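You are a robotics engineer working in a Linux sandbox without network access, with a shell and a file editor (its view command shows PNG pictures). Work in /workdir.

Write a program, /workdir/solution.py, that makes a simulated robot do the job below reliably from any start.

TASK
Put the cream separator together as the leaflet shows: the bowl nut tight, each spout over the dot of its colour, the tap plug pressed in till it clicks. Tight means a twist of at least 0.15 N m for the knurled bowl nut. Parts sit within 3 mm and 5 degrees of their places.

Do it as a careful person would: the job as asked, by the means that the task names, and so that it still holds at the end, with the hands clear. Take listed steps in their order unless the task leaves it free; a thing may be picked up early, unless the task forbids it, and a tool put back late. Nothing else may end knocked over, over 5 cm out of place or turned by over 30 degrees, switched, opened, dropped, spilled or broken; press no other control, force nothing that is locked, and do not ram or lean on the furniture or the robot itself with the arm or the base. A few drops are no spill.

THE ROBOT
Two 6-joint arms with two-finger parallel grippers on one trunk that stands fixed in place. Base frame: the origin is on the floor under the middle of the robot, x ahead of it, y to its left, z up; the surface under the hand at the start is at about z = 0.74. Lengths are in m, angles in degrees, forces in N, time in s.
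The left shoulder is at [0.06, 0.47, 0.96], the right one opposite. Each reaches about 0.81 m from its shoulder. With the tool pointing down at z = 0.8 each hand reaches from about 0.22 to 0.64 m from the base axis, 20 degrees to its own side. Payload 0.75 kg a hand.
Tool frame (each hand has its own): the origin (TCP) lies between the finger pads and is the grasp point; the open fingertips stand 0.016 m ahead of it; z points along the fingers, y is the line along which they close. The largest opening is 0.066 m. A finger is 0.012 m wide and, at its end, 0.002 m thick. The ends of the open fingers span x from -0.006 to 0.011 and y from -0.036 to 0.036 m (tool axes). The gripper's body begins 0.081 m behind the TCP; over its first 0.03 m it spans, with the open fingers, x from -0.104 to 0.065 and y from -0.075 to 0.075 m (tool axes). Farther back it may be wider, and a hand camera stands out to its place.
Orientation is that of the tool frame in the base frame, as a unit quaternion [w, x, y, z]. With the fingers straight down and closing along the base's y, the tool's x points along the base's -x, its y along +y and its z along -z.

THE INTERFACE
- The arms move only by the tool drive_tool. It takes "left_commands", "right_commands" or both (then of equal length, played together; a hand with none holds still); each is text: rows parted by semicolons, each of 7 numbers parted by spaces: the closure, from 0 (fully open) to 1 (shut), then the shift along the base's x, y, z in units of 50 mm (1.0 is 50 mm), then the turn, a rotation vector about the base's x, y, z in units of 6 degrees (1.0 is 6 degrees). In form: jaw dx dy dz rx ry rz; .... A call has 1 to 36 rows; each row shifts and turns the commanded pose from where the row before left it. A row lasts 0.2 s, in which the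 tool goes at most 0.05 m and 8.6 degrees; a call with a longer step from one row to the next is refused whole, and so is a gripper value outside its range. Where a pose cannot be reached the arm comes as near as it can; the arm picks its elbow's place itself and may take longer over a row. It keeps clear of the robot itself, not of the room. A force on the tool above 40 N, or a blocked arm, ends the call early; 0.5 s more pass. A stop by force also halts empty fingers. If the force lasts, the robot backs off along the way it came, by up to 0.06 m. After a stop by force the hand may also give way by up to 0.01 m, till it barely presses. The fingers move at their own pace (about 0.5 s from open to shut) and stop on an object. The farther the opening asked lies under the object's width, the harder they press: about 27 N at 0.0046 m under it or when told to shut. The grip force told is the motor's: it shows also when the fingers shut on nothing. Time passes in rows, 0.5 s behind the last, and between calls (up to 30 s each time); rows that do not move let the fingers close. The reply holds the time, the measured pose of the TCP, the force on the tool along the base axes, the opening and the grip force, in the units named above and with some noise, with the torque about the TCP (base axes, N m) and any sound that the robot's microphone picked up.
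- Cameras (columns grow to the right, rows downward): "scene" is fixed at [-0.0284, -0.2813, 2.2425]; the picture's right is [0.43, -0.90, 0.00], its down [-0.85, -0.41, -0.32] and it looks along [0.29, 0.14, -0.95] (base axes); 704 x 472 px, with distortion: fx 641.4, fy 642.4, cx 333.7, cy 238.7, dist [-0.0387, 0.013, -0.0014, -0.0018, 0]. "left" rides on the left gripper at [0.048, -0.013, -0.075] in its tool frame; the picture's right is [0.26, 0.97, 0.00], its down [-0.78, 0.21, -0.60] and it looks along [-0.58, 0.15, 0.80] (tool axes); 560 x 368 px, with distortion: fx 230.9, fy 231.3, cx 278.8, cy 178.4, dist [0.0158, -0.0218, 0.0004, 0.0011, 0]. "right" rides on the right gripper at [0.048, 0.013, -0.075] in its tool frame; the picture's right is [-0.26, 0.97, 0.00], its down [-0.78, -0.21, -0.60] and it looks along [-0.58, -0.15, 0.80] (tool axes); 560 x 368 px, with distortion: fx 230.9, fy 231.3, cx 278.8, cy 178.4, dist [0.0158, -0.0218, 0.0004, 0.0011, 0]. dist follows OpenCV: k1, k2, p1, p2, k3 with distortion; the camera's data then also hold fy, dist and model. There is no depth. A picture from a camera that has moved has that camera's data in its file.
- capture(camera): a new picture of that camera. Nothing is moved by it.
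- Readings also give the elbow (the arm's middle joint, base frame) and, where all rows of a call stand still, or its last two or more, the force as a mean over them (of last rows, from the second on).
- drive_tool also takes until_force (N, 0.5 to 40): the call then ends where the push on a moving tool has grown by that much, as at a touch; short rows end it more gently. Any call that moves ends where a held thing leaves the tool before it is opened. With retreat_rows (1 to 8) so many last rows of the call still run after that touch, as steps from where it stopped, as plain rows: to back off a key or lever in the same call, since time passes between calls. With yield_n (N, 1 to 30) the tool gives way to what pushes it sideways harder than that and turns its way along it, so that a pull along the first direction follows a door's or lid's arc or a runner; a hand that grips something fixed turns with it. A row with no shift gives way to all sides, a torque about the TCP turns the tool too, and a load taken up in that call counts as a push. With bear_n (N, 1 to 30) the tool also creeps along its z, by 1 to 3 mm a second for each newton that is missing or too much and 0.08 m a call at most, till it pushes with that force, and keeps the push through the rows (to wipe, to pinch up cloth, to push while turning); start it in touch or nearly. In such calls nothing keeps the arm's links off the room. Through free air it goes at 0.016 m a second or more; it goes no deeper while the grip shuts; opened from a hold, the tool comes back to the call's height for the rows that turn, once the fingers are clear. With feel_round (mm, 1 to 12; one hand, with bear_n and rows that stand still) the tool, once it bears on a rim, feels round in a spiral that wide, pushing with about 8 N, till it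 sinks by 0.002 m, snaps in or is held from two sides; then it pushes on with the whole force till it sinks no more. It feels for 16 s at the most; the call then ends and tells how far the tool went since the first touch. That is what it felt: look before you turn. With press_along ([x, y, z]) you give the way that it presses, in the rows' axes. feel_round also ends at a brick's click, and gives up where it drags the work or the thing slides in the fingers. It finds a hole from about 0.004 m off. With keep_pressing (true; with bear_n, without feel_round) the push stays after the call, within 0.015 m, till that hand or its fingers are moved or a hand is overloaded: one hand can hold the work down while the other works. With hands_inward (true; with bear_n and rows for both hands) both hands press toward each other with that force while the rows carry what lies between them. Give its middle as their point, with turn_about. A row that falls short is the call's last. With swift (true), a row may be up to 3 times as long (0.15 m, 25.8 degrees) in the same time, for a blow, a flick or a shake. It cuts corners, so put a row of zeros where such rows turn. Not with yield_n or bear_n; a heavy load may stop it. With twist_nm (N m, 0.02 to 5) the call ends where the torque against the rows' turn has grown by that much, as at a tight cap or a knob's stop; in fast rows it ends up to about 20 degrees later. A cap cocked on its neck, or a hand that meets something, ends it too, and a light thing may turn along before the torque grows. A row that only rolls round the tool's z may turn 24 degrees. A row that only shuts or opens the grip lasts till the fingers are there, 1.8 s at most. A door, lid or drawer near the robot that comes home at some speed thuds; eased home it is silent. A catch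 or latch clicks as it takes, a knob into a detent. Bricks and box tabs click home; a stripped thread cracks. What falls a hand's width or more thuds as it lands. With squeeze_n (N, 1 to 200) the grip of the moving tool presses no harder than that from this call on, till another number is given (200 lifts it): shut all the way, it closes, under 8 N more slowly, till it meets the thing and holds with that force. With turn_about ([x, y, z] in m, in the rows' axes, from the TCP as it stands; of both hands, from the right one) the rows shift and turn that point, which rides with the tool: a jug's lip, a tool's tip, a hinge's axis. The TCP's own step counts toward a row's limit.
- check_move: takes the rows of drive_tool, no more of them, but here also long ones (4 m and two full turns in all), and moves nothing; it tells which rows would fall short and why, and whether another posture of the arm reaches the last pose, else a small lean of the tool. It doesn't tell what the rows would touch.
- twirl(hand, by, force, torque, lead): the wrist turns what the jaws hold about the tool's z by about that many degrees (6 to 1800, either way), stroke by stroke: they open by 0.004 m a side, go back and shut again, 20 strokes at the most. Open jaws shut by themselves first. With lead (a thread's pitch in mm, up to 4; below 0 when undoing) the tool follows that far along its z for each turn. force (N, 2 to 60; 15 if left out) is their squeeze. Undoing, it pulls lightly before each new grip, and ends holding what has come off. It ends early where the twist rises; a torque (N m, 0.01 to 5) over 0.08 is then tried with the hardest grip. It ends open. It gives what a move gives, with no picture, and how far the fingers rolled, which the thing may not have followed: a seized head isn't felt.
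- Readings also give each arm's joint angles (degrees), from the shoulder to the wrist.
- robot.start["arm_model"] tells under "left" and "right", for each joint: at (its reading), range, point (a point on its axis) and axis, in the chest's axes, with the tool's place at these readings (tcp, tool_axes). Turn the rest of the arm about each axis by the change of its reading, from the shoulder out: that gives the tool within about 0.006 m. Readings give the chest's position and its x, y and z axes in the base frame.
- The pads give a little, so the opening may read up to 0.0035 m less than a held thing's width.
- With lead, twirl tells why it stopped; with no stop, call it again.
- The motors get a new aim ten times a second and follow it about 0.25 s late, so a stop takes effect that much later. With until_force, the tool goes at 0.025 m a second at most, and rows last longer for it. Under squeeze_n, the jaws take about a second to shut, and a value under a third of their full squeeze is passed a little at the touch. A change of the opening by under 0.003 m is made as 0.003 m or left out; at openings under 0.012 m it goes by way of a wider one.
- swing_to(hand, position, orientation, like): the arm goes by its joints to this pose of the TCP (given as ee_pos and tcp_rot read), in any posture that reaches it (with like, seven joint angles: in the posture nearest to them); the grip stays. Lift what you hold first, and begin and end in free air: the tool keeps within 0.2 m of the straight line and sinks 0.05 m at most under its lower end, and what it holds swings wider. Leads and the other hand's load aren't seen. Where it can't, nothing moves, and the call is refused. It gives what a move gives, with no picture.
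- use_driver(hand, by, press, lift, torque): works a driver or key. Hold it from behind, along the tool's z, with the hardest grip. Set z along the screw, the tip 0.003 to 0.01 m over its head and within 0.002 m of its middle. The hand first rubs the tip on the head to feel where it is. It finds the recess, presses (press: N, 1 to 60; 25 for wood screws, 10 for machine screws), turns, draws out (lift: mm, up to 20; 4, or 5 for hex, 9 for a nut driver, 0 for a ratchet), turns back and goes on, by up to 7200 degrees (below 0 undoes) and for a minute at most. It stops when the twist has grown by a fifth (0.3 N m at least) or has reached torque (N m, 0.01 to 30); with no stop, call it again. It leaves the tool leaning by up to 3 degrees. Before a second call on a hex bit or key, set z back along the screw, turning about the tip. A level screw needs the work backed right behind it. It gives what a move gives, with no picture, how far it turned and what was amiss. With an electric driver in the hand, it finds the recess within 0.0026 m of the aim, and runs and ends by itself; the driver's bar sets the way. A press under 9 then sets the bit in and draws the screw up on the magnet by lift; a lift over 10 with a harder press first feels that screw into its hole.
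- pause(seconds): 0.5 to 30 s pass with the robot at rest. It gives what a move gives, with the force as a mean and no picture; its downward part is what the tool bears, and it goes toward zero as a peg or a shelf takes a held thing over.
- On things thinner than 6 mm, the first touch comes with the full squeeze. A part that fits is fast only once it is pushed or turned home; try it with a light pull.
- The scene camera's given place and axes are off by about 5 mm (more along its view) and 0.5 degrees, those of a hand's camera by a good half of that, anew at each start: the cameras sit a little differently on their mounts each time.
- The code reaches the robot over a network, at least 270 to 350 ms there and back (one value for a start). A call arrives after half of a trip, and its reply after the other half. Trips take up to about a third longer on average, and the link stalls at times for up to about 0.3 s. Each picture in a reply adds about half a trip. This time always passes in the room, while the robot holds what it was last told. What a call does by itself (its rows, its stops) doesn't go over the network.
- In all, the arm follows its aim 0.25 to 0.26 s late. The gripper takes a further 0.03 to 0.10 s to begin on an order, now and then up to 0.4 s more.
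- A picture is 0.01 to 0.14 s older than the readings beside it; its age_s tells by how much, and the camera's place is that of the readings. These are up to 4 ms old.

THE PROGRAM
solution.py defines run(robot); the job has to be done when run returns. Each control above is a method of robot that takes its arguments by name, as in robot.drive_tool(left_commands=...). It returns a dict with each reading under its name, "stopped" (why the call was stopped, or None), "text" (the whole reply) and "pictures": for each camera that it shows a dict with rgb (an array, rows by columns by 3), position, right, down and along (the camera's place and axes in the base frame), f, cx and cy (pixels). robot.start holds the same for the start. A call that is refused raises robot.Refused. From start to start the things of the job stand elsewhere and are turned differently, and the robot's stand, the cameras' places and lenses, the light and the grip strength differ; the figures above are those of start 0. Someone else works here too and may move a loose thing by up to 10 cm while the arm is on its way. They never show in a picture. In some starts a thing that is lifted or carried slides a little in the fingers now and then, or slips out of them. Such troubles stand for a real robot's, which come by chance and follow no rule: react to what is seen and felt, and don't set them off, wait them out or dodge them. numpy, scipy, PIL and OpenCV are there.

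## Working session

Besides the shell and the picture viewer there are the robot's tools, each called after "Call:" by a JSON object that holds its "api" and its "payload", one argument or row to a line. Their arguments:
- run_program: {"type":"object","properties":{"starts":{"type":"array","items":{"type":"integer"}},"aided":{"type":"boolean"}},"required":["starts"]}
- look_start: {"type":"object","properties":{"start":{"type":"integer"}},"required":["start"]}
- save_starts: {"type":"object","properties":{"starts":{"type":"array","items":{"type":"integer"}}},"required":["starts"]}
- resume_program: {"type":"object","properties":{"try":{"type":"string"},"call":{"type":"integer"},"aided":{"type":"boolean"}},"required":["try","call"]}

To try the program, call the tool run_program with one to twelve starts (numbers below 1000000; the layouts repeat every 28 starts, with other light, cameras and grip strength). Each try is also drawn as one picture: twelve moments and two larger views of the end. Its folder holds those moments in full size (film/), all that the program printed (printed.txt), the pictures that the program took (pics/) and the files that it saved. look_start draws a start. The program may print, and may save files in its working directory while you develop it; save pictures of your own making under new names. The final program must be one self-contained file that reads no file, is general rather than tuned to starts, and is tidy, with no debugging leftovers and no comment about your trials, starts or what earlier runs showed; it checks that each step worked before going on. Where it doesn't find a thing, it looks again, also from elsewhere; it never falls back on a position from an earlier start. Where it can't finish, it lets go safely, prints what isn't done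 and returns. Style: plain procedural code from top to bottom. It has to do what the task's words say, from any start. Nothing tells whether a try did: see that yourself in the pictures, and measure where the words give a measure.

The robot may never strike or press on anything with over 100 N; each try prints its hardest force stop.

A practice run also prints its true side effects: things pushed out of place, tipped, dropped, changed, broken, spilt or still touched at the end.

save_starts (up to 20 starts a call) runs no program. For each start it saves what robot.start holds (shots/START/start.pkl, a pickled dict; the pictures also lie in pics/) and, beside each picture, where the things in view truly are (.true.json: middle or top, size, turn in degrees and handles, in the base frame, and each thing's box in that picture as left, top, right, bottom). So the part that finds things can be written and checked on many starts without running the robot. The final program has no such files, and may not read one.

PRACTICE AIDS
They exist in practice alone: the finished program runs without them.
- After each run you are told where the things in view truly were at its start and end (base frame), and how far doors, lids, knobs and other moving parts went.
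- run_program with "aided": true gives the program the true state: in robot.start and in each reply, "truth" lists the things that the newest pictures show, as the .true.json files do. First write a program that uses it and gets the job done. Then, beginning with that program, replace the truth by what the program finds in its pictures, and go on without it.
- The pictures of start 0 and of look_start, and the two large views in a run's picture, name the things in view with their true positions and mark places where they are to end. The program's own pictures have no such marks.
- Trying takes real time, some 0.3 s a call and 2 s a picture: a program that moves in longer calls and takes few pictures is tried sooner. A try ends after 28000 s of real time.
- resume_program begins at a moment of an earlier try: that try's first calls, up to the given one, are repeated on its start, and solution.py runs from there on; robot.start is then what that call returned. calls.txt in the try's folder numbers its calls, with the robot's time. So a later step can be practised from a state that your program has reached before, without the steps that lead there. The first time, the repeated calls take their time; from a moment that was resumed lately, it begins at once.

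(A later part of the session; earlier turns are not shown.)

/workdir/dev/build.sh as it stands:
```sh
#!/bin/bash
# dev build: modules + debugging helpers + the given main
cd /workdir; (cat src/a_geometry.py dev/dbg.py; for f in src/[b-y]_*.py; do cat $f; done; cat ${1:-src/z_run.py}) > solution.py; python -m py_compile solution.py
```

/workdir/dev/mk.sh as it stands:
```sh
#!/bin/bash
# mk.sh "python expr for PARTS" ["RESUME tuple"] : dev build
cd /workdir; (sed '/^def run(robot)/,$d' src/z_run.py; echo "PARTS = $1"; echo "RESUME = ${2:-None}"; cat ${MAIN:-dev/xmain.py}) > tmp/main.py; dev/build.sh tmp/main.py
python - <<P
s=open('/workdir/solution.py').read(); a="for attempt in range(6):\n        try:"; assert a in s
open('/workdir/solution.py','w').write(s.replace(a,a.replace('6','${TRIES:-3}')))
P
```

Call:
{"api": "run_program", "payload": {
  "starts": [33,41,54,32,35,40,45,52,28,53,55,39],
  "aided": true
}}

```text
start 33: the program ran to its end; ended at 461 s after 249 calls; force stops 0; side effects: none; picture: runs/030_start33/film.png
truly, at the start (base frame, m): bowl base middle [0.517, 0.238, 0.783], turned 151.0 degrees; sealing ring middle [0.302, 0.293, 0.76], turned -86.0 degrees; cone disc middle [0.308, 0.204, 0.772], turned -86.0 degrees; cone disc middle [0.313, 0.114, 0.772], turned -86.0 degrees; cone disc middle [0.319, 0.024, 0.772], turned -86.0 degrees; cone disc middle [0.392, 0.299, 0.772], turned -86.0 degrees; cone disc middle [0.397, 0.209, 0.772], turned -86.0 degrees; cone disc middle [0.403, 0.119, 0.772], turned -86.0 degrees; brass top disc middle [0.408, 0.03, 0.777], turned -86.0 degrees; bowl hood middle [0.547, 0.05, 0.773], turned 37.0 degrees; skim milk spout middle [0.438, -0.289, 0.769], turned -3.0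 degrees; cream spout middle [0.361, -0.505, 0.761], turned -73.0 degrees; float chamber middle [0.619, -0.368, 0.763], turned -74.0 degrees; milk float middle [0.613, 0.154, 0.753], turned 99.0 degrees; milk tank middle [0.564, -0.621, 0.78], turned -55.0 degrees; knurled bowl nut middle [0.529, 0.354, 0.746], turned 111.0 degrees
truly, at the end (base frame, m): bowl base middle [0.455, -0.15, 0.871], turned -165.0 degrees; sealing ring middle [0.302, 0.293, 0.76], turned -86.0 degrees; cone disc middle [0.308, 0.204, 0.772], turned -86.0 degrees; cone disc middle [0.313, 0.114, 0.772], turned -86.0 degrees; cone disc middle [0.319, 0.024, 0.772], turned -86.0 degrees; cone disc middle [0.392, 0.299, 0.772], turned -86.0 degrees; cone disc middle [0.397, 0.209, 0.772], turned -86.0 degrees; cone disc middle [0.403, 0.119, 0.772], turned -86.0 degrees; brass top disc middle [0.408, 0.03, 0.777], turned -86.0 degrees; bowl hood middle [0.455, -0.15, 0.866], turned -11.0 degrees; skim milk spout middle [0.438, -0.289, 0.769], turned -3.0 degrees; cream spout middle [0.361, -0.505, 0.761], turned -73.0 degrees; float chamber middle [0.619, -0.368, 0.763], turned -74.0 degrees; milk float middle [0.613, 0.154, 0.753], turned 99.0 degrees; milk tank middle [0.564, -0.621, 0.78], turned -55.0 degrees; knurled bowl nut middle [0.529, 0.354, 0.746], turned 111.0 degrees
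fit_part hood it does not sit right
fit_part hood it does not sit right
fit_part hood it does not sit right
fit_part hood it does not sit right
fit_part hood it does not sit right
fit_part hood it does not sit right
CRASH RuntimeError('it does not sit right')

start 41: the program ran to its end; ended at 459 s after 240 calls; force stops 0; side effects: none; picture: runs/030_start41/film.png
truly, at the start (base frame, m): bowl base middle [0.508, 0.099, 0.783], turned -139.0 degrees; sealing ring middle [0.268, 0.35, 0.76], turned -85.0 degrees; cone disc middle [0.276, 0.26, 0.772], turned -85.0 degrees; cone disc middle [0.284, 0.17, 0.772], turned -85.0 degrees; cone disc middle [0.291, 0.081, 0.772], turned -85.0 degrees; cone disc middle [0.358, 0.357, 0.772], turned -85.0 degrees; cone disc middle [0.366, 0.268, 0.772], turned -85.0 degrees; cone disc middle [0.373, 0.178, 0.772], turned -85.0 degrees; brass top disc middle [0.381, 0.088, 0.777], turned -85.0 degrees; bowl hood middle [0.556, 0.228, 0.773], turned 53.0 degrees; skim milk spout middle [0.372, -0.215, 0.769], turned 178.0 degrees; cream spout middle [0.345, -0.432, 0.761], turned 154.0 degrees; float chamber middle [0.641, -0.198, 0.763], turned -164.0 degrees; milk float middle [0.553, 0.329, 0.753], turned 125.0 degrees; milk tank middle [0.546, -0.407, 0.78], turned 5.0 degrees; knurled bowl nut middle [0.482, 0.37, 0.746], turned -52.0 degrees
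truly, at the end (base frame, m): bowl base middle [0.405, -0.05, 0.871], turned 178.0 degrees; sealing ring middle [0.268, 0.35, 0.76], turned -85.0 degrees; cone disc middle [0.284, 0.17, 0.772], turned -85.0 degrees; cone disc middle [0.291, 0.081, 0.772], turned -85.0 degrees; cone disc middle [0.358, 0.357, 0.772], turned -85.0 degrees; cone disc middle [0.366, 0.268, 0.772], turned -85.0 degrees; cone disc middle [0.373, 0.178, 0.772], turned -85.0 degrees; brass top disc middle [0.381, 0.088, 0.777], turned -85.0 degrees; bowl hood middle [0.405, -0.05, 0.866], turned 35.0 degrees; skim milk spout middle [0.372, -0.215, 0.769], turned 178.0 degrees; cream spout middle [0.345, -0.432, 0.761], turned 154.0 degrees; float chamber middle [0.641, -0.198, 0.763], turned -164.0 degrees; milk tank middle [0.546, -0.407, 0.78], turned 5.0 degrees; knurled bowl nut middle [0.482, 0.37, 0.746], turned -52.0 degrees; tap plug middle [0.643, -0.06, 0.75], turned -52.0 degrees; draining board middle [0.325, 0.219, 0.763], turned -85.0 degrees
fit_part hood it does not sit right
fit_part hood it does not sit right
fit_part hood it does not sit right
fit_part hood it does not sit right
fit_part hood it does not sit right
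fit_part hood it does not sit right
CRASH RuntimeError('it does not sit right')

start 54: the program ran to its end; ended at 461 s after 241 calls; force stops 0; side effects: none; picture: runs/030_start54/film.png
truly, at the start (base frame, m): bowl base middle [0.59, 0.101, 0.783], turned 91.0 degrees; sealing ring middle [0.309, 0.37, 0.76], turned -91.0 degrees; cone disc middle [0.307, 0.28, 0.772], turned -91.0 degrees; cone disc middle [0.306, 0.19, 0.772], turned -91.0 degrees; cone disc middle [0.305, 0.1, 0.772], turned -91.0 degrees; cone disc middle [0.399, 0.369, 0.772], turned -91.0 degrees; cone disc middle [0.397, 0.279, 0.772], turned -91.0 degrees; cone disc middle [0.396, 0.189, 0.772], turned -91.0 degrees; brass top disc middle [0.395, 0.099, 0.777], turned -91.0 degrees; bowl hood middle [0.606, 0.244, 0.773], turned -91.0 degrees; skim milk spout middle [0.376, -0.188, 0.769], turned 107.0 degrees; cream spout middle [0.385, -0.444, 0.761], turned -71.0 degrees; float chamber middle [0.549, -0.263, 0.763], turned -28.0 degrees; milk float middle [0.54, 0.363, 0.753], turned 128.0 degrees; milk tank middle [0.575, -0.463, 0.78], turned 5.0 degrees; knurled bowl nut middle [0.531, 0.228, 0.746], turned -141.0 degrees
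truly, at the end (base frame, m): bowl base middle [0.455, -0.05, 0.871], turned 49.0 degrees; sealing ring middle [0.309, 0.37, 0.76], turned -91.0 degrees; cone disc middle [0.307, 0.28, 0.772], turned -91.0 degrees; cone disc middle [0.306, 0.19, 0.772], turned -91.0 degrees; cone disc middle [0.305, 0.1, 0.772], turned -91.0 degrees; cone disc middle [0.397, 0.279, 0.772], turned -91.0 degrees; cone disc middle [0.396, 0.189, 0.772], turned -91.0 degrees; brass top disc middle [0.395, 0.099, 0.777], turned -91.0 degrees; bowl hood middle [0.455, -0.049, 0.866], turned 27.0 degrees; skim milk spout middle [0.376, -0.188, 0.769], turned 107.0 degrees; cream spout middle [0.385, -0.444, 0.761], turned -71.0 degrees; float chamber middle [0.549, -0.263, 0.763], turned -28.0 degrees; milk float middle [0.54, 0.363, 0.753], turned 128.0 degrees; milk tank middle [0.575, -0.463, 0.78], turned 5.0 degrees; knurled bowl nut middle [0.531, 0.228, 0.746], turned -141.0 degrees; tap plug middle [0.603, -0.123, 0.754], turned -101.0 degrees
fit_part base a part is no longer where it was
fit_part hood it does not sit right
fit_part hood it does not sit right
fit_part hood it does not sit right
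fit_part hood it does not sit right
fit_part hood it does not sit right
fit_part hood it does not sit right
CRASH RuntimeError('it does not sit right')

start 32: the program ran to its end; ended at 440 s after 230 calls; force stops 0; side effects: none; picture: runs/030_start32/film.png
truly, at the start (base frame, m): bowl base middle [0.563, 0.347, 0.783], turned -167.0 degrees; sealing ring middle [0.291, 0.332, 0.76], turned -93.0 degrees; cone disc middle [0.286, 0.242, 0.772], turned -93.0 degrees; cone disc middle [0.282, 0.152, 0.772], turned -93.0 degrees; cone disc middle [0.277, 0.062, 0.772], turned -93.0 degrees; cone disc middle [0.38, 0.327, 0.772], turned -93.0 degrees; cone disc middle [0.376, 0.237, 0.772], turned -93.0 degrees; cone disc middle [0.372, 0.148, 0.772], turned -93.0 degrees; brass top disc middle [0.367, 0.058, 0.777], turned -93.0 degrees; bowl hood middle [0.532, 0.089, 0.773], turned -64.0 degrees; skim milk spout middle [0.331, -0.268, 0.769], turned -15.0 degrees; cream spout middle [0.315, -0.462, 0.761], turned -110.0 degrees; float chamber middle [0.511, -0.319, 0.763], turned -70.0 degrees; milk float middle [0.536, 0.248, 0.753], turned -83.0 degrees; milk tank middle [0.521, -0.553, 0.78], turned 145.0 degrees; knurled bowl nut middle [0.563, 0.173, 0.746], turned 99.0 degrees
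truly, at the end (base frame, m): bowl base middle [0.405, -0.1, 0.871], turned -167.0 degrees; sealing ring middle [0.291, 0.332, 0.76], turned -93.0 degrees; cone disc middle [0.286, 0.242, 0.772], turned -93.0 degrees; cone disc middle [0.282, 0.152, 0.772], turned -93.0 degrees; cone disc middle [0.277, 0.062, 0.772], turned -93.0 degrees; cone disc middle [0.38, 0.327, 0.772], turned -93.0 degrees; cone disc middle [0.376, 0.237, 0.772], turned -93.0 degrees; cone disc middle [0.372, 0.148, 0.772], turned -93.0 degrees; brass top disc middle [0.367, 0.058, 0.777], turned -93.0 degrees; bowl hood middle [0.405, -0.1, 0.866], turned -125.0 degrees; skim milk spout middle [0.331, -0.268, 0.769], turned -15.0 degrees; cream spout middle [0.315, -0.462, 0.761], turned -110.0 degrees; float chamber middle [0.511, -0.319, 0.763], turned -70.0 degrees; milk float middle [0.536, 0.248, 0.753], turned -83.0 degrees; milk tank middle [0.521, -0.553, 0.78], turned 145.0 degrees; knurled bowl nut middle [0.563, 0.173, 0.746], turned 99.0 degrees
fit_part hood it does not sit right
fit_part hood it does not sit right
fit_part hood it does not sit right
fit_part hood it does not sit right
fit_part hood it does not sit right
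fit_part hood it does not sit right
CRASH RuntimeError('it does not sit right')

start 35: the program ran to its end; ended at 452 s after 233 calls; force stops 0; side effects: none; picture: runs/030_start35/film.png
truly, at the start (base frame, m): bowl base middle [0.483, 0.094, 0.783], turned 170.0 degrees; sealing ring middle [0.253, 0.41, 0.76], turned -93.0 degrees; cone disc middle [0.248, 0.32, 0.772], turned -93.0 degrees; cone disc middle [0.244, 0.231, 0.772], turned -93.0 degrees; cone disc middle [0.239, 0.141, 0.772], turned -93.0 degrees; cone disc middle [0.343, 0.406, 0.772], turned -93.0 degrees; cone disc middle [0.338, 0.316, 0.772], turned -93.0 degrees; cone disc middle [0.334, 0.226, 0.772], turned -93.0 degrees; brass top disc middle [0.329, 0.136, 0.777], turned -93.0 degrees; bowl hood middle [0.511, 0.223, 0.773], turned -103.0 degrees; skim milk spout middle [0.281, -0.218, 0.769], turned -15.0 degrees; cream spout middle [0.274, -0.434, 0.761], turned 164.0 degrees; float chamber middle [0.483, -0.252, 0.763], turned -158.0 degrees; milk float middle [0.494, 0.319, 0.753], turned 73.0 degrees; milk tank middle [0.497, -0.469, 0.78], turned -15.0 degrees; knurled bowl nut middle [0.428, 0.361, 0.746], turned -104.0 degrees
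truly, at the end (base frame, m): bowl base middle [0.355, -0.05, 0.871], turned -175.0 degrees; sealing ring middle [0.253, 0.41, 0.76], turned -93.0 degrees; cone disc middle [0.248, 0.32, 0.772], turned -93.0 degrees; cone disc middle [0.244, 0.231, 0.772], turned -93.0 degrees; cone disc middle [0.239, 0.141, 0.772], turned -93.0 degrees; cone disc middle [0.343, 0.406, 0.772], turned -93.0 degrees; cone disc middle [0.338, 0.316, 0.772], turned -93.0 degrees; cone disc middle [0.334, 0.226, 0.772], turned -93.0 degrees; brass top disc middle [0.329, 0.136, 0.777], turned -93.0 degrees; bowl hood middle [0.355, -0.05, 0.866], turned -104.0 degrees; skim milk spout middle [0.281, -0.218, 0.769], turned -15.0 degrees; cream spout middle [0.274, -0.434, 0.761], turned 164.0 degrees; float chamber middle [0.483, -0.252, 0.763], turned -158.0 degrees; milk float middle [0.494, 0.319, 0.753], turned 73.0 degrees; milk tank middle [0.497, -0.469, 0.78], turned -15.0 degrees; knurled bowl nut middle [0.428, 0.361, 0.746], turned -104.0 degrees
fit_part hood it does not sit right
fit_part hood it does not sit right
fit_part hood it does not sit right
fit_part hood it does not sit right
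fit_part hood it does not sit right
fit_part hood it does not sit right
CRASH RuntimeError('it does not sit right')

start 40: the program ran to its end; ended at 457 s after 237 calls; force stops 0; side effects: none; picture: runs/030_start40/film.png
truly, at the start (base frame, m): bowl base middle [0.5, 0.05, 0.783], turned -90.0 degrees; sealing ring middle [0.245, 0.319, 0.76], turned -87.0 degrees; cone disc middle [0.25, 0.229, 0.772], turned -87.0 degrees; cone disc middle [0.255, 0.139, 0.772], turned -87.0 degrees; cone disc middle [0.26, 0.049, 0.772], turned -87.0 degrees; cone disc middle [0.335, 0.324, 0.772], turned -87.0 degrees; cone disc middle [0.34, 0.234, 0.772], turned -87.0 degrees; cone disc middle [0.345, 0.144, 0.772], turned -87.0 degrees; brass top disc middle [0.35, 0.054, 0.777], turned -87.0 degrees; bowl hood middle [0.466, 0.166, 0.773], turned 131.0 degrees; skim milk spout middle [0.331, -0.268, 0.769], turned -15.0 degrees; cream spout middle [0.27, -0.456, 0.761], turned -110.0 degrees; float chamber middle [0.652, -0.225, 0.763], turned 112.0 degrees; milk float middle [0.575, 0.227, 0.753], turned -77.0 degrees; milk tank middle [0.493, -0.492, 0.78], turned 159.0 degrees; knurled bowl nut middle [0.477, 0.271, 0.746], turned -98.0 degrees
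truly, at the end (base frame, m): bowl base middle [0.405, -0.1, 0.871], turned -139.0 degrees; sealing ring middle [0.245, 0.319, 0.76], turned -87.0 degrees; cone disc middle [0.25, 0.229, 0.772], turned -87.0 degrees; cone disc middle [0.255, 0.139, 0.772], turned -87.0 degrees; cone disc middle [0.26, 0.049, 0.772], turned -87.0 degrees; cone disc middle [0.335, 0.324, 0.772], turned -87.0 degrees; cone disc middle [0.34, 0.234, 0.772], turned -87.0 degrees; cone disc middle [0.345, 0.144, 0.772], turned -87.0 degrees; brass top disc middle [0.35, 0.054, 0.777], turned -87.0 degrees; bowl hood middle [0.405, -0.1, 0.866], turned 70.0 degrees; skim milk spout middle [0.331, -0.268, 0.769], turned -15.0 degrees; cream spout middle [0.27, -0.456, 0.761], turned -110.0 degrees; float chamber middle [0.652, -0.225, 0.763], turned 112.0 degrees; milk float middle [0.575, 0.227, 0.753], turned -77.0 degrees; milk tank middle [0.493, -0.492, 0.78], turned 159.0 degrees; knurled bowl nut middle [0.477, 0.271, 0.746], turned -98.0 degrees
truly, parts that move: separator crank turns from 0 (shut) to 360 (open) degrees: 0 at the start, 0 to 0 on the way, 0 at the end
fit_part hood it does not sit right
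fit_part hood it does not sit right
fit_part hood it does not sit right
fit_part hood it does not sit right
fit_part hood it does not sit right
fit_part hood it does not sit right
CRASH RuntimeError('it does not sit right')

start 45: the program ran to its end; ended at 450 s after 233 calls; force stops 0; side effects: none; picture: runs/030_start45/film.png
truly, at the start (base frame, m): bowl base middle [0.571, -0.02, 0.783], turned 93.0 degrees; sealing ring middle [0.315, 0.281, 0.76], turned -92.0 degrees; cone disc middle [0.311, 0.191, 0.772], turned -92.0 degrees; cone disc middle [0.308, 0.101, 0.772], turned -92.0 degrees; cone disc middle [0.304, 0.011, 0.772], turned -92.0 degrees; cone disc middle [0.405, 0.277, 0.772], turned -92.0 degrees; cone disc middle [0.401, 0.187, 0.772], turned -92.0 degrees; cone disc middle [0.398, 0.097, 0.772], turned -92.0 degrees; brass top disc middle [0.394, 0.007, 0.777], turned -92.0 degrees; bowl hood middle [0.567, 0.102, 0.773], turned -38.0 degrees; skim milk spout middle [0.353, -0.319, 0.769], turned -14.0 degrees; cream spout middle [0.364, -0.498, 0.761], turned -112.0 degrees; float chamber middle [0.546, -0.342, 0.763], turned 0.0 degrees; milk float middle [0.53, 0.397, 0.753], turned 74.0 degrees; milk tank middle [0.566, -0.593, 0.78], turned 168.0 degrees; knurled bowl nut middle [0.488, 0.311, 0.746], turned 50.0 degrees
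truly, at the end (base frame, m): bowl base middle [0.455, -0.15, 0.871], turned 156.0 degrees; sealing ring middle [0.315, 0.281, 0.76], turned -92.0 degrees; cone disc middle [0.311, 0.191, 0.772], turned -92.0 degrees; cone disc middle [0.304, 0.011, 0.772], turned -92.0 degrees; cone disc middle [0.398, 0.097, 0.772], turned -92.0 degrees; brass top disc middle [0.394, 0.007, 0.777], turned -92.0 degrees; bowl hood middle [0.455, -0.151, 0.866], turned -100.0 degrees; skim milk spout middle [0.353, -0.319, 0.769], turned -14.0 degrees; cream spout middle [0.364, -0.498, 0.761], turned -112.0 degrees; float chamber middle [0.546, -0.342, 0.763], turned 0.0 degrees; milk tank middle [0.566, -0.593, 0.78], turned 168.0 degrees; tap plug middle [0.337, -0.243, 0.75], turned 116.0 degrees; separator crank middle [0.58, -0.212, 0.792], turned to 0.0 degrees (shut 0.0, open 360.0); tap stand middle [0.31, -0.15, 0.75], turned -90.0 degrees; draining board middle [0.355, 0.144, 0.763], turned -92.0 degrees
truly, parts that move: separator crank turns from 0 (shut) to 360 (open) degrees: 0 at the start, 0 to 0 on the way, 0 at the end
fit_part hood it does not sit right
fit_part hood it does not sit right
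fit_part hood it does not sit right
fit_part hood it does not sit right
fit_part hood it does not sit right
fit_part hood it does not sit right
CRASH RuntimeError('it does not sit right')

start 52: the program ran to its end; ended at 396 s after 207 calls; force stops 0; side effects: none; picture: runs/030_start52/film.png
truly, at the start (base frame, m): bowl base middle [0.507, -0.007, 0.783], turned -121.0 degrees; sealing ring middle [0.26, 0.273, 0.76], turned -91.0 degrees; cone disc middle [0.258, 0.183, 0.772], turned -91.0 degrees; cone disc middle [0.257, 0.093, 0.772], turned -91.0 degrees; cone disc middle [0.255, 0.003, 0.772], turned -91.0 degrees; cone disc middle [0.35, 0.271, 0.772], turned -91.0 degrees; cone disc middle [0.348, 0.181, 0.772], turned -91.0 degrees; cone disc middle [0.347, 0.091, 0.772], turned -91.0 degrees; brass top disc middle [0.345, 0.001, 0.777], turned -91.0 degrees; bowl hood middle [0.443, 0.1, 0.773], turned -92.0 degrees; skim milk spout middle [0.281, -0.318, 0.769], turned -15.0 degrees; cream spout middle [0.287, -0.534, 0.761], turned -107.0 degrees; float chamber middle [0.58, -0.284, 0.763], turned -65.0 degrees; milk float middle [0.531, 0.194, 0.753], turned -82.0 degrees; milk tank middle [0.499, -0.57, 0.78], turned -36.0 degrees; knurled bowl nut middle [0.457, 0.227, 0.746], turned -112.0 degrees
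truly, at the end (base frame, m): bowl base middle [0.355, -0.15, 0.871], turned -91.0 degrees; sealing ring middle [0.26, 0.273, 0.76], turned -91.0 degrees; cone disc middle [0.258, 0.183, 0.772], turned -91.0 degrees; cone disc middle [0.257, 0.093, 0.772], turned -91.0 degrees; cone disc middle [0.255, 0.003, 0.772], turned -91.0 degrees; cone disc middle [0.35, 0.271, 0.772], turned -91.0 degrees; cone disc middle [0.348, 0.181, 0.772], turned -91.0 degrees; cone disc middle [0.347, 0.091, 0.772], turned -91.0 degrees; brass top disc middle [0.345, 0.001, 0.777], turned -91.0 degrees; bowl hood middle [0.355, -0.149, 0.866], turned -105.0 degrees; skim milk spout middle [0.281, -0.318, 0.769], turned -15.0 degrees; cream spout middle [0.287, -0.534, 0.761], turned -107.0 degrees; float chamber middle [0.58, -0.284, 0.763], turned -65.0 degrees; milk float middle [0.531, 0.194, 0.753], turned -82.0 degrees; milk tank middle [0.499, -0.57, 0.78], turned -36.0 degrees; knurled bowl nut middle [0.457, 0.227, 0.746], turned -112.0 degrees
fit_part hood it does not sit right
fit_part hood stopped in row 8 (right hand): the held thing left the tool; the commanded pose is now the measured one
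fit_part hood it does not sit right
fit_part hood it does not sit right
fit_part hood stopped in row 11 (right hand): the held thing left the tool; the commanded pose is now the measured one
fit_part hood it does not sit right
CRASH RuntimeError('it does not sit right')

start 28: the program ran to its end; ended at 471 s after 239 calls; force stops 0; side effects: none; picture: runs/030_start28/film.png
truly, at the start (base frame, m): bowl base middle [0.517, 0.075, 0.783], turned -105.0 degrees; sealing ring middle [0.278, 0.307, 0.76], turned -91.0 degrees; cone disc middle [0.276, 0.217, 0.772], turned -91.0 degrees; cone disc middle [0.273, 0.127, 0.772], turned -91.0 degrees; cone disc middle [0.271, 0.037, 0.772], turned -91.0 degrees; cone disc middle [0.368, 0.305, 0.772], turned -91.0 degrees; cone disc middle [0.366, 0.215, 0.772], turned -91.0 degrees; cone disc middle [0.363, 0.125, 0.772], turned -91.0 degrees; brass top disc middle [0.361, 0.035, 0.777], turned -91.0 degrees; bowl hood middle [0.523, 0.25, 0.773], turned -43.0 degrees; skim milk spout middle [0.311, -0.238, 0.769], turned 91.0 degrees; cream spout middle [0.275, -0.442, 0.761], turned -58.0 degrees; float chamber middle [0.469, -0.316, 0.763], turned -115.0 degrees; milk float middle [0.295, 0.411, 0.753], turned 21.0 degrees; milk tank middle [0.479, -0.492, 0.78], turned -174.0 degrees; knurled bowl nut middle [0.579, 0.353, 0.746], turned 136.0 degrees
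truly, at the end (base frame, m): bowl base middle [0.405, -0.1, 0.871], turned -90.0 degrees; sealing ring middle [0.278, 0.307, 0.76], turned -91.0 degrees; cone disc middle [0.276, 0.217, 0.772], turned -91.0 degrees; cone disc middle [0.273, 0.127, 0.772], turned -91.0 degrees; cone disc middle [0.271, 0.037, 0.772], turned -91.0 degrees; cone disc middle [0.368, 0.305, 0.772], turned -91.0 degrees; cone disc middle [0.366, 0.215, 0.772], turned -91.0 degrees; cone disc middle [0.363, 0.125, 0.772], turned -91.0 degrees; brass top disc middle [0.361, 0.035, 0.777], turned -91.0 degrees; bowl hood middle [0.405, -0.1, 0.866], turned -86.0 degrees; skim milk spout middle [0.311, -0.238, 0.769], turned 91.0 degrees; cream spout middle [0.275, -0.442, 0.761], turned -58.0 degrees; float chamber middle [0.469, -0.316, 0.763], turned -115.0 degrees; milk float middle [0.295, 0.411, 0.753], turned 21.0 degrees; milk tank middle [0.479, -0.492, 0.78], turned -174.0 degrees; knurled bowl nut middle [0.579, 0.353, 0.746], turned 136.0 degrees
fit_part hood it does not sit right
fit_part hood it does not sit right
fit_part hood it does not sit right
fit_part hood it does not sit right
fit_part hood it does not sit right
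fit_part hood it does not sit right
CRASH RuntimeError('it does not sit right')

start 53: the program ran to its end; ended at 447 s after 231 calls; force stops 0; side effects: none; picture: runs/030_start53/film.png
truly, at the start (base frame, m): bowl base middle [0.493, 0.042, 0.783], turned -89.0 degrees; sealing ring middle [0.26, 0.331, 0.76], turned -81.0 degrees; cone disc middle [0.274, 0.243, 0.772], turned -81.0 degrees; cone disc middle [0.289, 0.154, 0.772], turned -81.0 degrees; cone disc middle [0.303, 0.065, 0.772], turned -81.0 degrees; cone disc middle [0.348, 0.346, 0.772], turned -81.0 degrees; cone disc middle [0.363, 0.257, 0.772], turned -81.0 degrees; cone disc middle [0.378, 0.168, 0.772], turned -81.0 degrees; brass top disc middle [0.392, 0.079, 0.777], turned -81.0 degrees; bowl hood middle [0.497, 0.152, 0.773], turned 177.0 degrees; skim milk spout middle [0.281, -0.268, 0.769], turned -15.0 degrees; cream spout middle [0.278, -0.461, 0.761], turned -72.0 degrees; float chamber middle [0.611, -0.213, 0.763], turned -82.0 degrees; milk float middle [0.504, 0.358, 0.753], turned 57.0 degrees; milk tank middle [0.472, -0.48, 0.78], turned -170.0 degrees; knurled bowl nut middle [0.484, 0.248, 0.746], turned -82.0 degrees
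truly, at the end (base frame, m): bowl base middle [0.355, -0.1, 0.871], turned -138.0 degrees; sealing ring middle [0.26, 0.331, 0.76], turned -81.0 degrees; cone disc middle [0.274, 0.243, 0.772], turned -81.0 degrees; cone disc middle [0.289, 0.154, 0.772], turned -81.0 degrees; cone disc middle [0.303, 0.065, 0.772], turned -81.0 degrees; cone disc middle [0.348, 0.346, 0.772], turned -81.0 degrees; cone disc middle [0.363, 0.257, 0.772], turned -81.0 degrees; cone disc middle [0.378, 0.168, 0.772], turned -81.0 degrees; brass top disc middle [0.392, 0.079, 0.777], turned -81.0 degrees; bowl hood middle [0.355, -0.1, 0.866], turned 145.0 degrees; skim milk spout middle [0.281, -0.268, 0.769], turned -15.0 degrees; cream spout middle [0.278, -0.461, 0.761], turned -72.0 degrees; float chamber middle [0.611, -0.213, 0.763], turned -82.0 degrees; milk float middle [0.504, 0.358, 0.753], turned 57.0 degrees; milk tank middle [0.472, -0.48, 0.78], turned -170.0 degrees; knurled bowl nut middle [0.484, 0.248, 0.746], turned -82.0 degrees
fit_part hood it does not sit right
fit_part hood it does not sit right
fit_part hood it does not sit right
fit_part hood it does not sit right
fit_part hood it does not sit right
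fit_part hood it does not sit right
CRASH RuntimeError('it does not sit right')

start 55: the program ran to its end; ended at 415 s after 207 calls; force stops 0; side effects: none; picture: runs/030_start55/film.png
truly, at the start (base frame, m): bowl base middle [0.472, 0.028, 0.783], turned -88.0 degrees; sealing ring middle [0.227, 0.258, 0.76], turned -87.0 degrees; cone disc middle [0.233, 0.168, 0.772], turned -87.0 degrees; cone disc middle [0.238, 0.079, 0.772], turned -87.0 degrees; cone disc middle [0.244, -0.011, 0.772], turned -87.0 degrees; cone disc middle [0.317, 0.264, 0.772], turned -87.0 degrees; cone disc middle [0.323, 0.174, 0.772], turned -87.0 degrees; cone disc middle [0.328, 0.084, 0.772], turned -87.0 degrees; brass top disc middle [0.333, -0.006, 0.777], turned -87.0 degrees; bowl hood middle [0.446, 0.165, 0.773], turned 74.0 degrees; skim milk spout middle [0.362, -0.288, 0.769], turned -167.0 degrees; cream spout middle [0.262, -0.496, 0.761], turned 74.0 degrees; float chamber middle [0.548, -0.336, 0.763], turned -133.0 degrees; milk float middle [0.445, 0.358, 0.753], turned 75.0 degrees; milk tank middle [0.527, -0.538, 0.78], turned -108.0 degrees; knurled bowl nut middle [0.497, 0.259, 0.746], turned -17.0 degrees
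truly, at the end (base frame, m): bowl base middle [0.405, -0.15, 0.871], turned -59.0 degrees; cone disc middle [0.238, 0.079, 0.772], turned -87.0 degrees; cone disc middle [0.244, -0.011, 0.772], turned -87.0 degrees; cone disc middle [0.317, 0.264, 0.772], turned -87.0 degrees; cone disc middle [0.323, 0.174, 0.772], turned -87.0 degrees; cone disc middle [0.328, 0.084, 0.772], turned -87.0 degrees; brass top disc middle [0.333, -0.006, 0.777], turned -87.0 degrees; bowl hood middle [0.405, -0.15, 0.866], turned 121.0 degrees; skim milk spout middle [0.362, -0.288, 0.769], turned -167.0 degrees; cream spout middle [0.262, -0.496, 0.761], turned 74.0 degrees; float chamber middle [0.548, -0.336, 0.763], turned -133.0 degrees; milk float middle [0.445, 0.358, 0.753], turned 75.0 degrees; milk tank middle [0.527, -0.538, 0.78], turned -108.0 degrees; tap plug middle [0.273, -0.097, 0.75], turned -146.0 degrees; separator crank middle [0.53, -0.212, 0.792], turned to 0.0 degrees (shut 0.0, open 360.0); tap stand middle [0.26, -0.15, 0.75], turned -90.0 degrees
truly, parts that move: separator crank turns from 0 (shut) to 360 (open) degrees: 0 at the start, 0 to 0 on the way, 0 at the end
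fit_part hood it does not sit right
fit_part hood stopped in row 8 (right hand): the held thing left the tool; the commanded pose is now the measured one
fit_part hood it does not sit right
fit_part hood it does not sit right
fit_part hood it does not sit right
fit_part hood stopped in row 6 (right hand): the held thing left the tool; the commanded pose is now the measured one
CRASH RuntimeError('stopped in row 6 (right hand): the held thing left the tool; the commanded pose is now the measured one')

start 39: the program ran to its end; ended at 499 s after 243 calls; force stops 0; side effects: none; picture: runs/030_start39/film.png
truly, at the start (base frame, m): bowl base middle [0.482, 0.056, 0.783], turned 35.0 degrees; sealing ring middle [0.265, 0.351, 0.76], turned -97.0 degrees; cone disc middle [0.254, 0.261, 0.772], turned -97.0 degrees; cone disc middle [0.242, 0.172, 0.772], turned -97.0 degrees; cone disc middle [0.231, 0.083, 0.772], turned -97.0 degrees; cone disc middle [0.354, 0.339, 0.772], turned -97.0 degrees; cone disc middle [0.343, 0.25, 0.772], turned -97.0 degrees; cone disc middle [0.331, 0.161, 0.772], turned -97.0 degrees; brass top disc middle [0.32, 0.072, 0.777], turned -97.0 degrees; bowl hood middle [0.515, 0.449, 0.773], turned -6.0 degrees; skim milk spout middle [0.344, -0.279, 0.769], turned -19.0 degrees; cream spout middle [0.285, -0.48, 0.761], turned -122.0 degrees; float chamber middle [0.611, -0.258, 0.763], turned 177.0 degrees; milk float middle [0.493, 0.218, 0.753], turned -33.0 degrees; milk tank middle [0.531, -0.486, 0.78], turned -16.0 degrees; knurled bowl nut middle [0.592, 0.085, 0.746], turned -70.0 degrees
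truly, at the end (base frame, m): bowl base middle [0.405, -0.1, 0.871], turned -23.0 degrees; sealing ring middle [0.265, 0.351, 0.76], turned -97.0 degrees; cone disc middle [0.254, 0.261, 0.772], turned -97.0 degrees; cone disc middle [0.242, 0.172, 0.772], turned -97.0 degrees; cone disc middle [0.231, 0.083, 0.772], turned -97.0 degrees; cone disc middle [0.354, 0.339, 0.772], turned -97.0 degrees; cone disc middle [0.343, 0.25, 0.772], turned -97.0 degrees; cone disc middle [0.331, 0.161, 0.772], turned -97.0 degrees; brass top disc middle [0.32, 0.072, 0.777], turned -97.0 degrees; bowl hood middle [0.405, -0.1, 0.866], turned 143.0 degrees; skim milk spout middle [0.344, -0.279, 0.769], turned -19.0 degrees; cream spout middle [0.285, -0.48, 0.761], turned -122.0 degrees; float chamber middle [0.611, -0.258, 0.763], turned 177.0 degrees; milk float middle [0.493, 0.218, 0.753], turned -33.0 degrees; milk tank middle [0.531, -0.486, 0.78], turned -16.0 degrees; knurled bowl nut middle [0.592, 0.085, 0.746], turned -70.0 degrees
fit_part hood it does not sit right
fit_part hood it does not sit right
fit_part hood it does not sit right
fit_part hood it does not sit right
fit_part hood it does not sit right
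fit_part hood it does not sit right
CRASH RuntimeError('it does not sit right')
```

```bash
cd /workdir; TRIES=6 dev/mk.sh "['base','ring','hood','blue spout','yellow spout','chamber','float','tank','plug']"; python -c "import ast;ast.parse(open('solution.py').read())"
```

```text
(no output)
```

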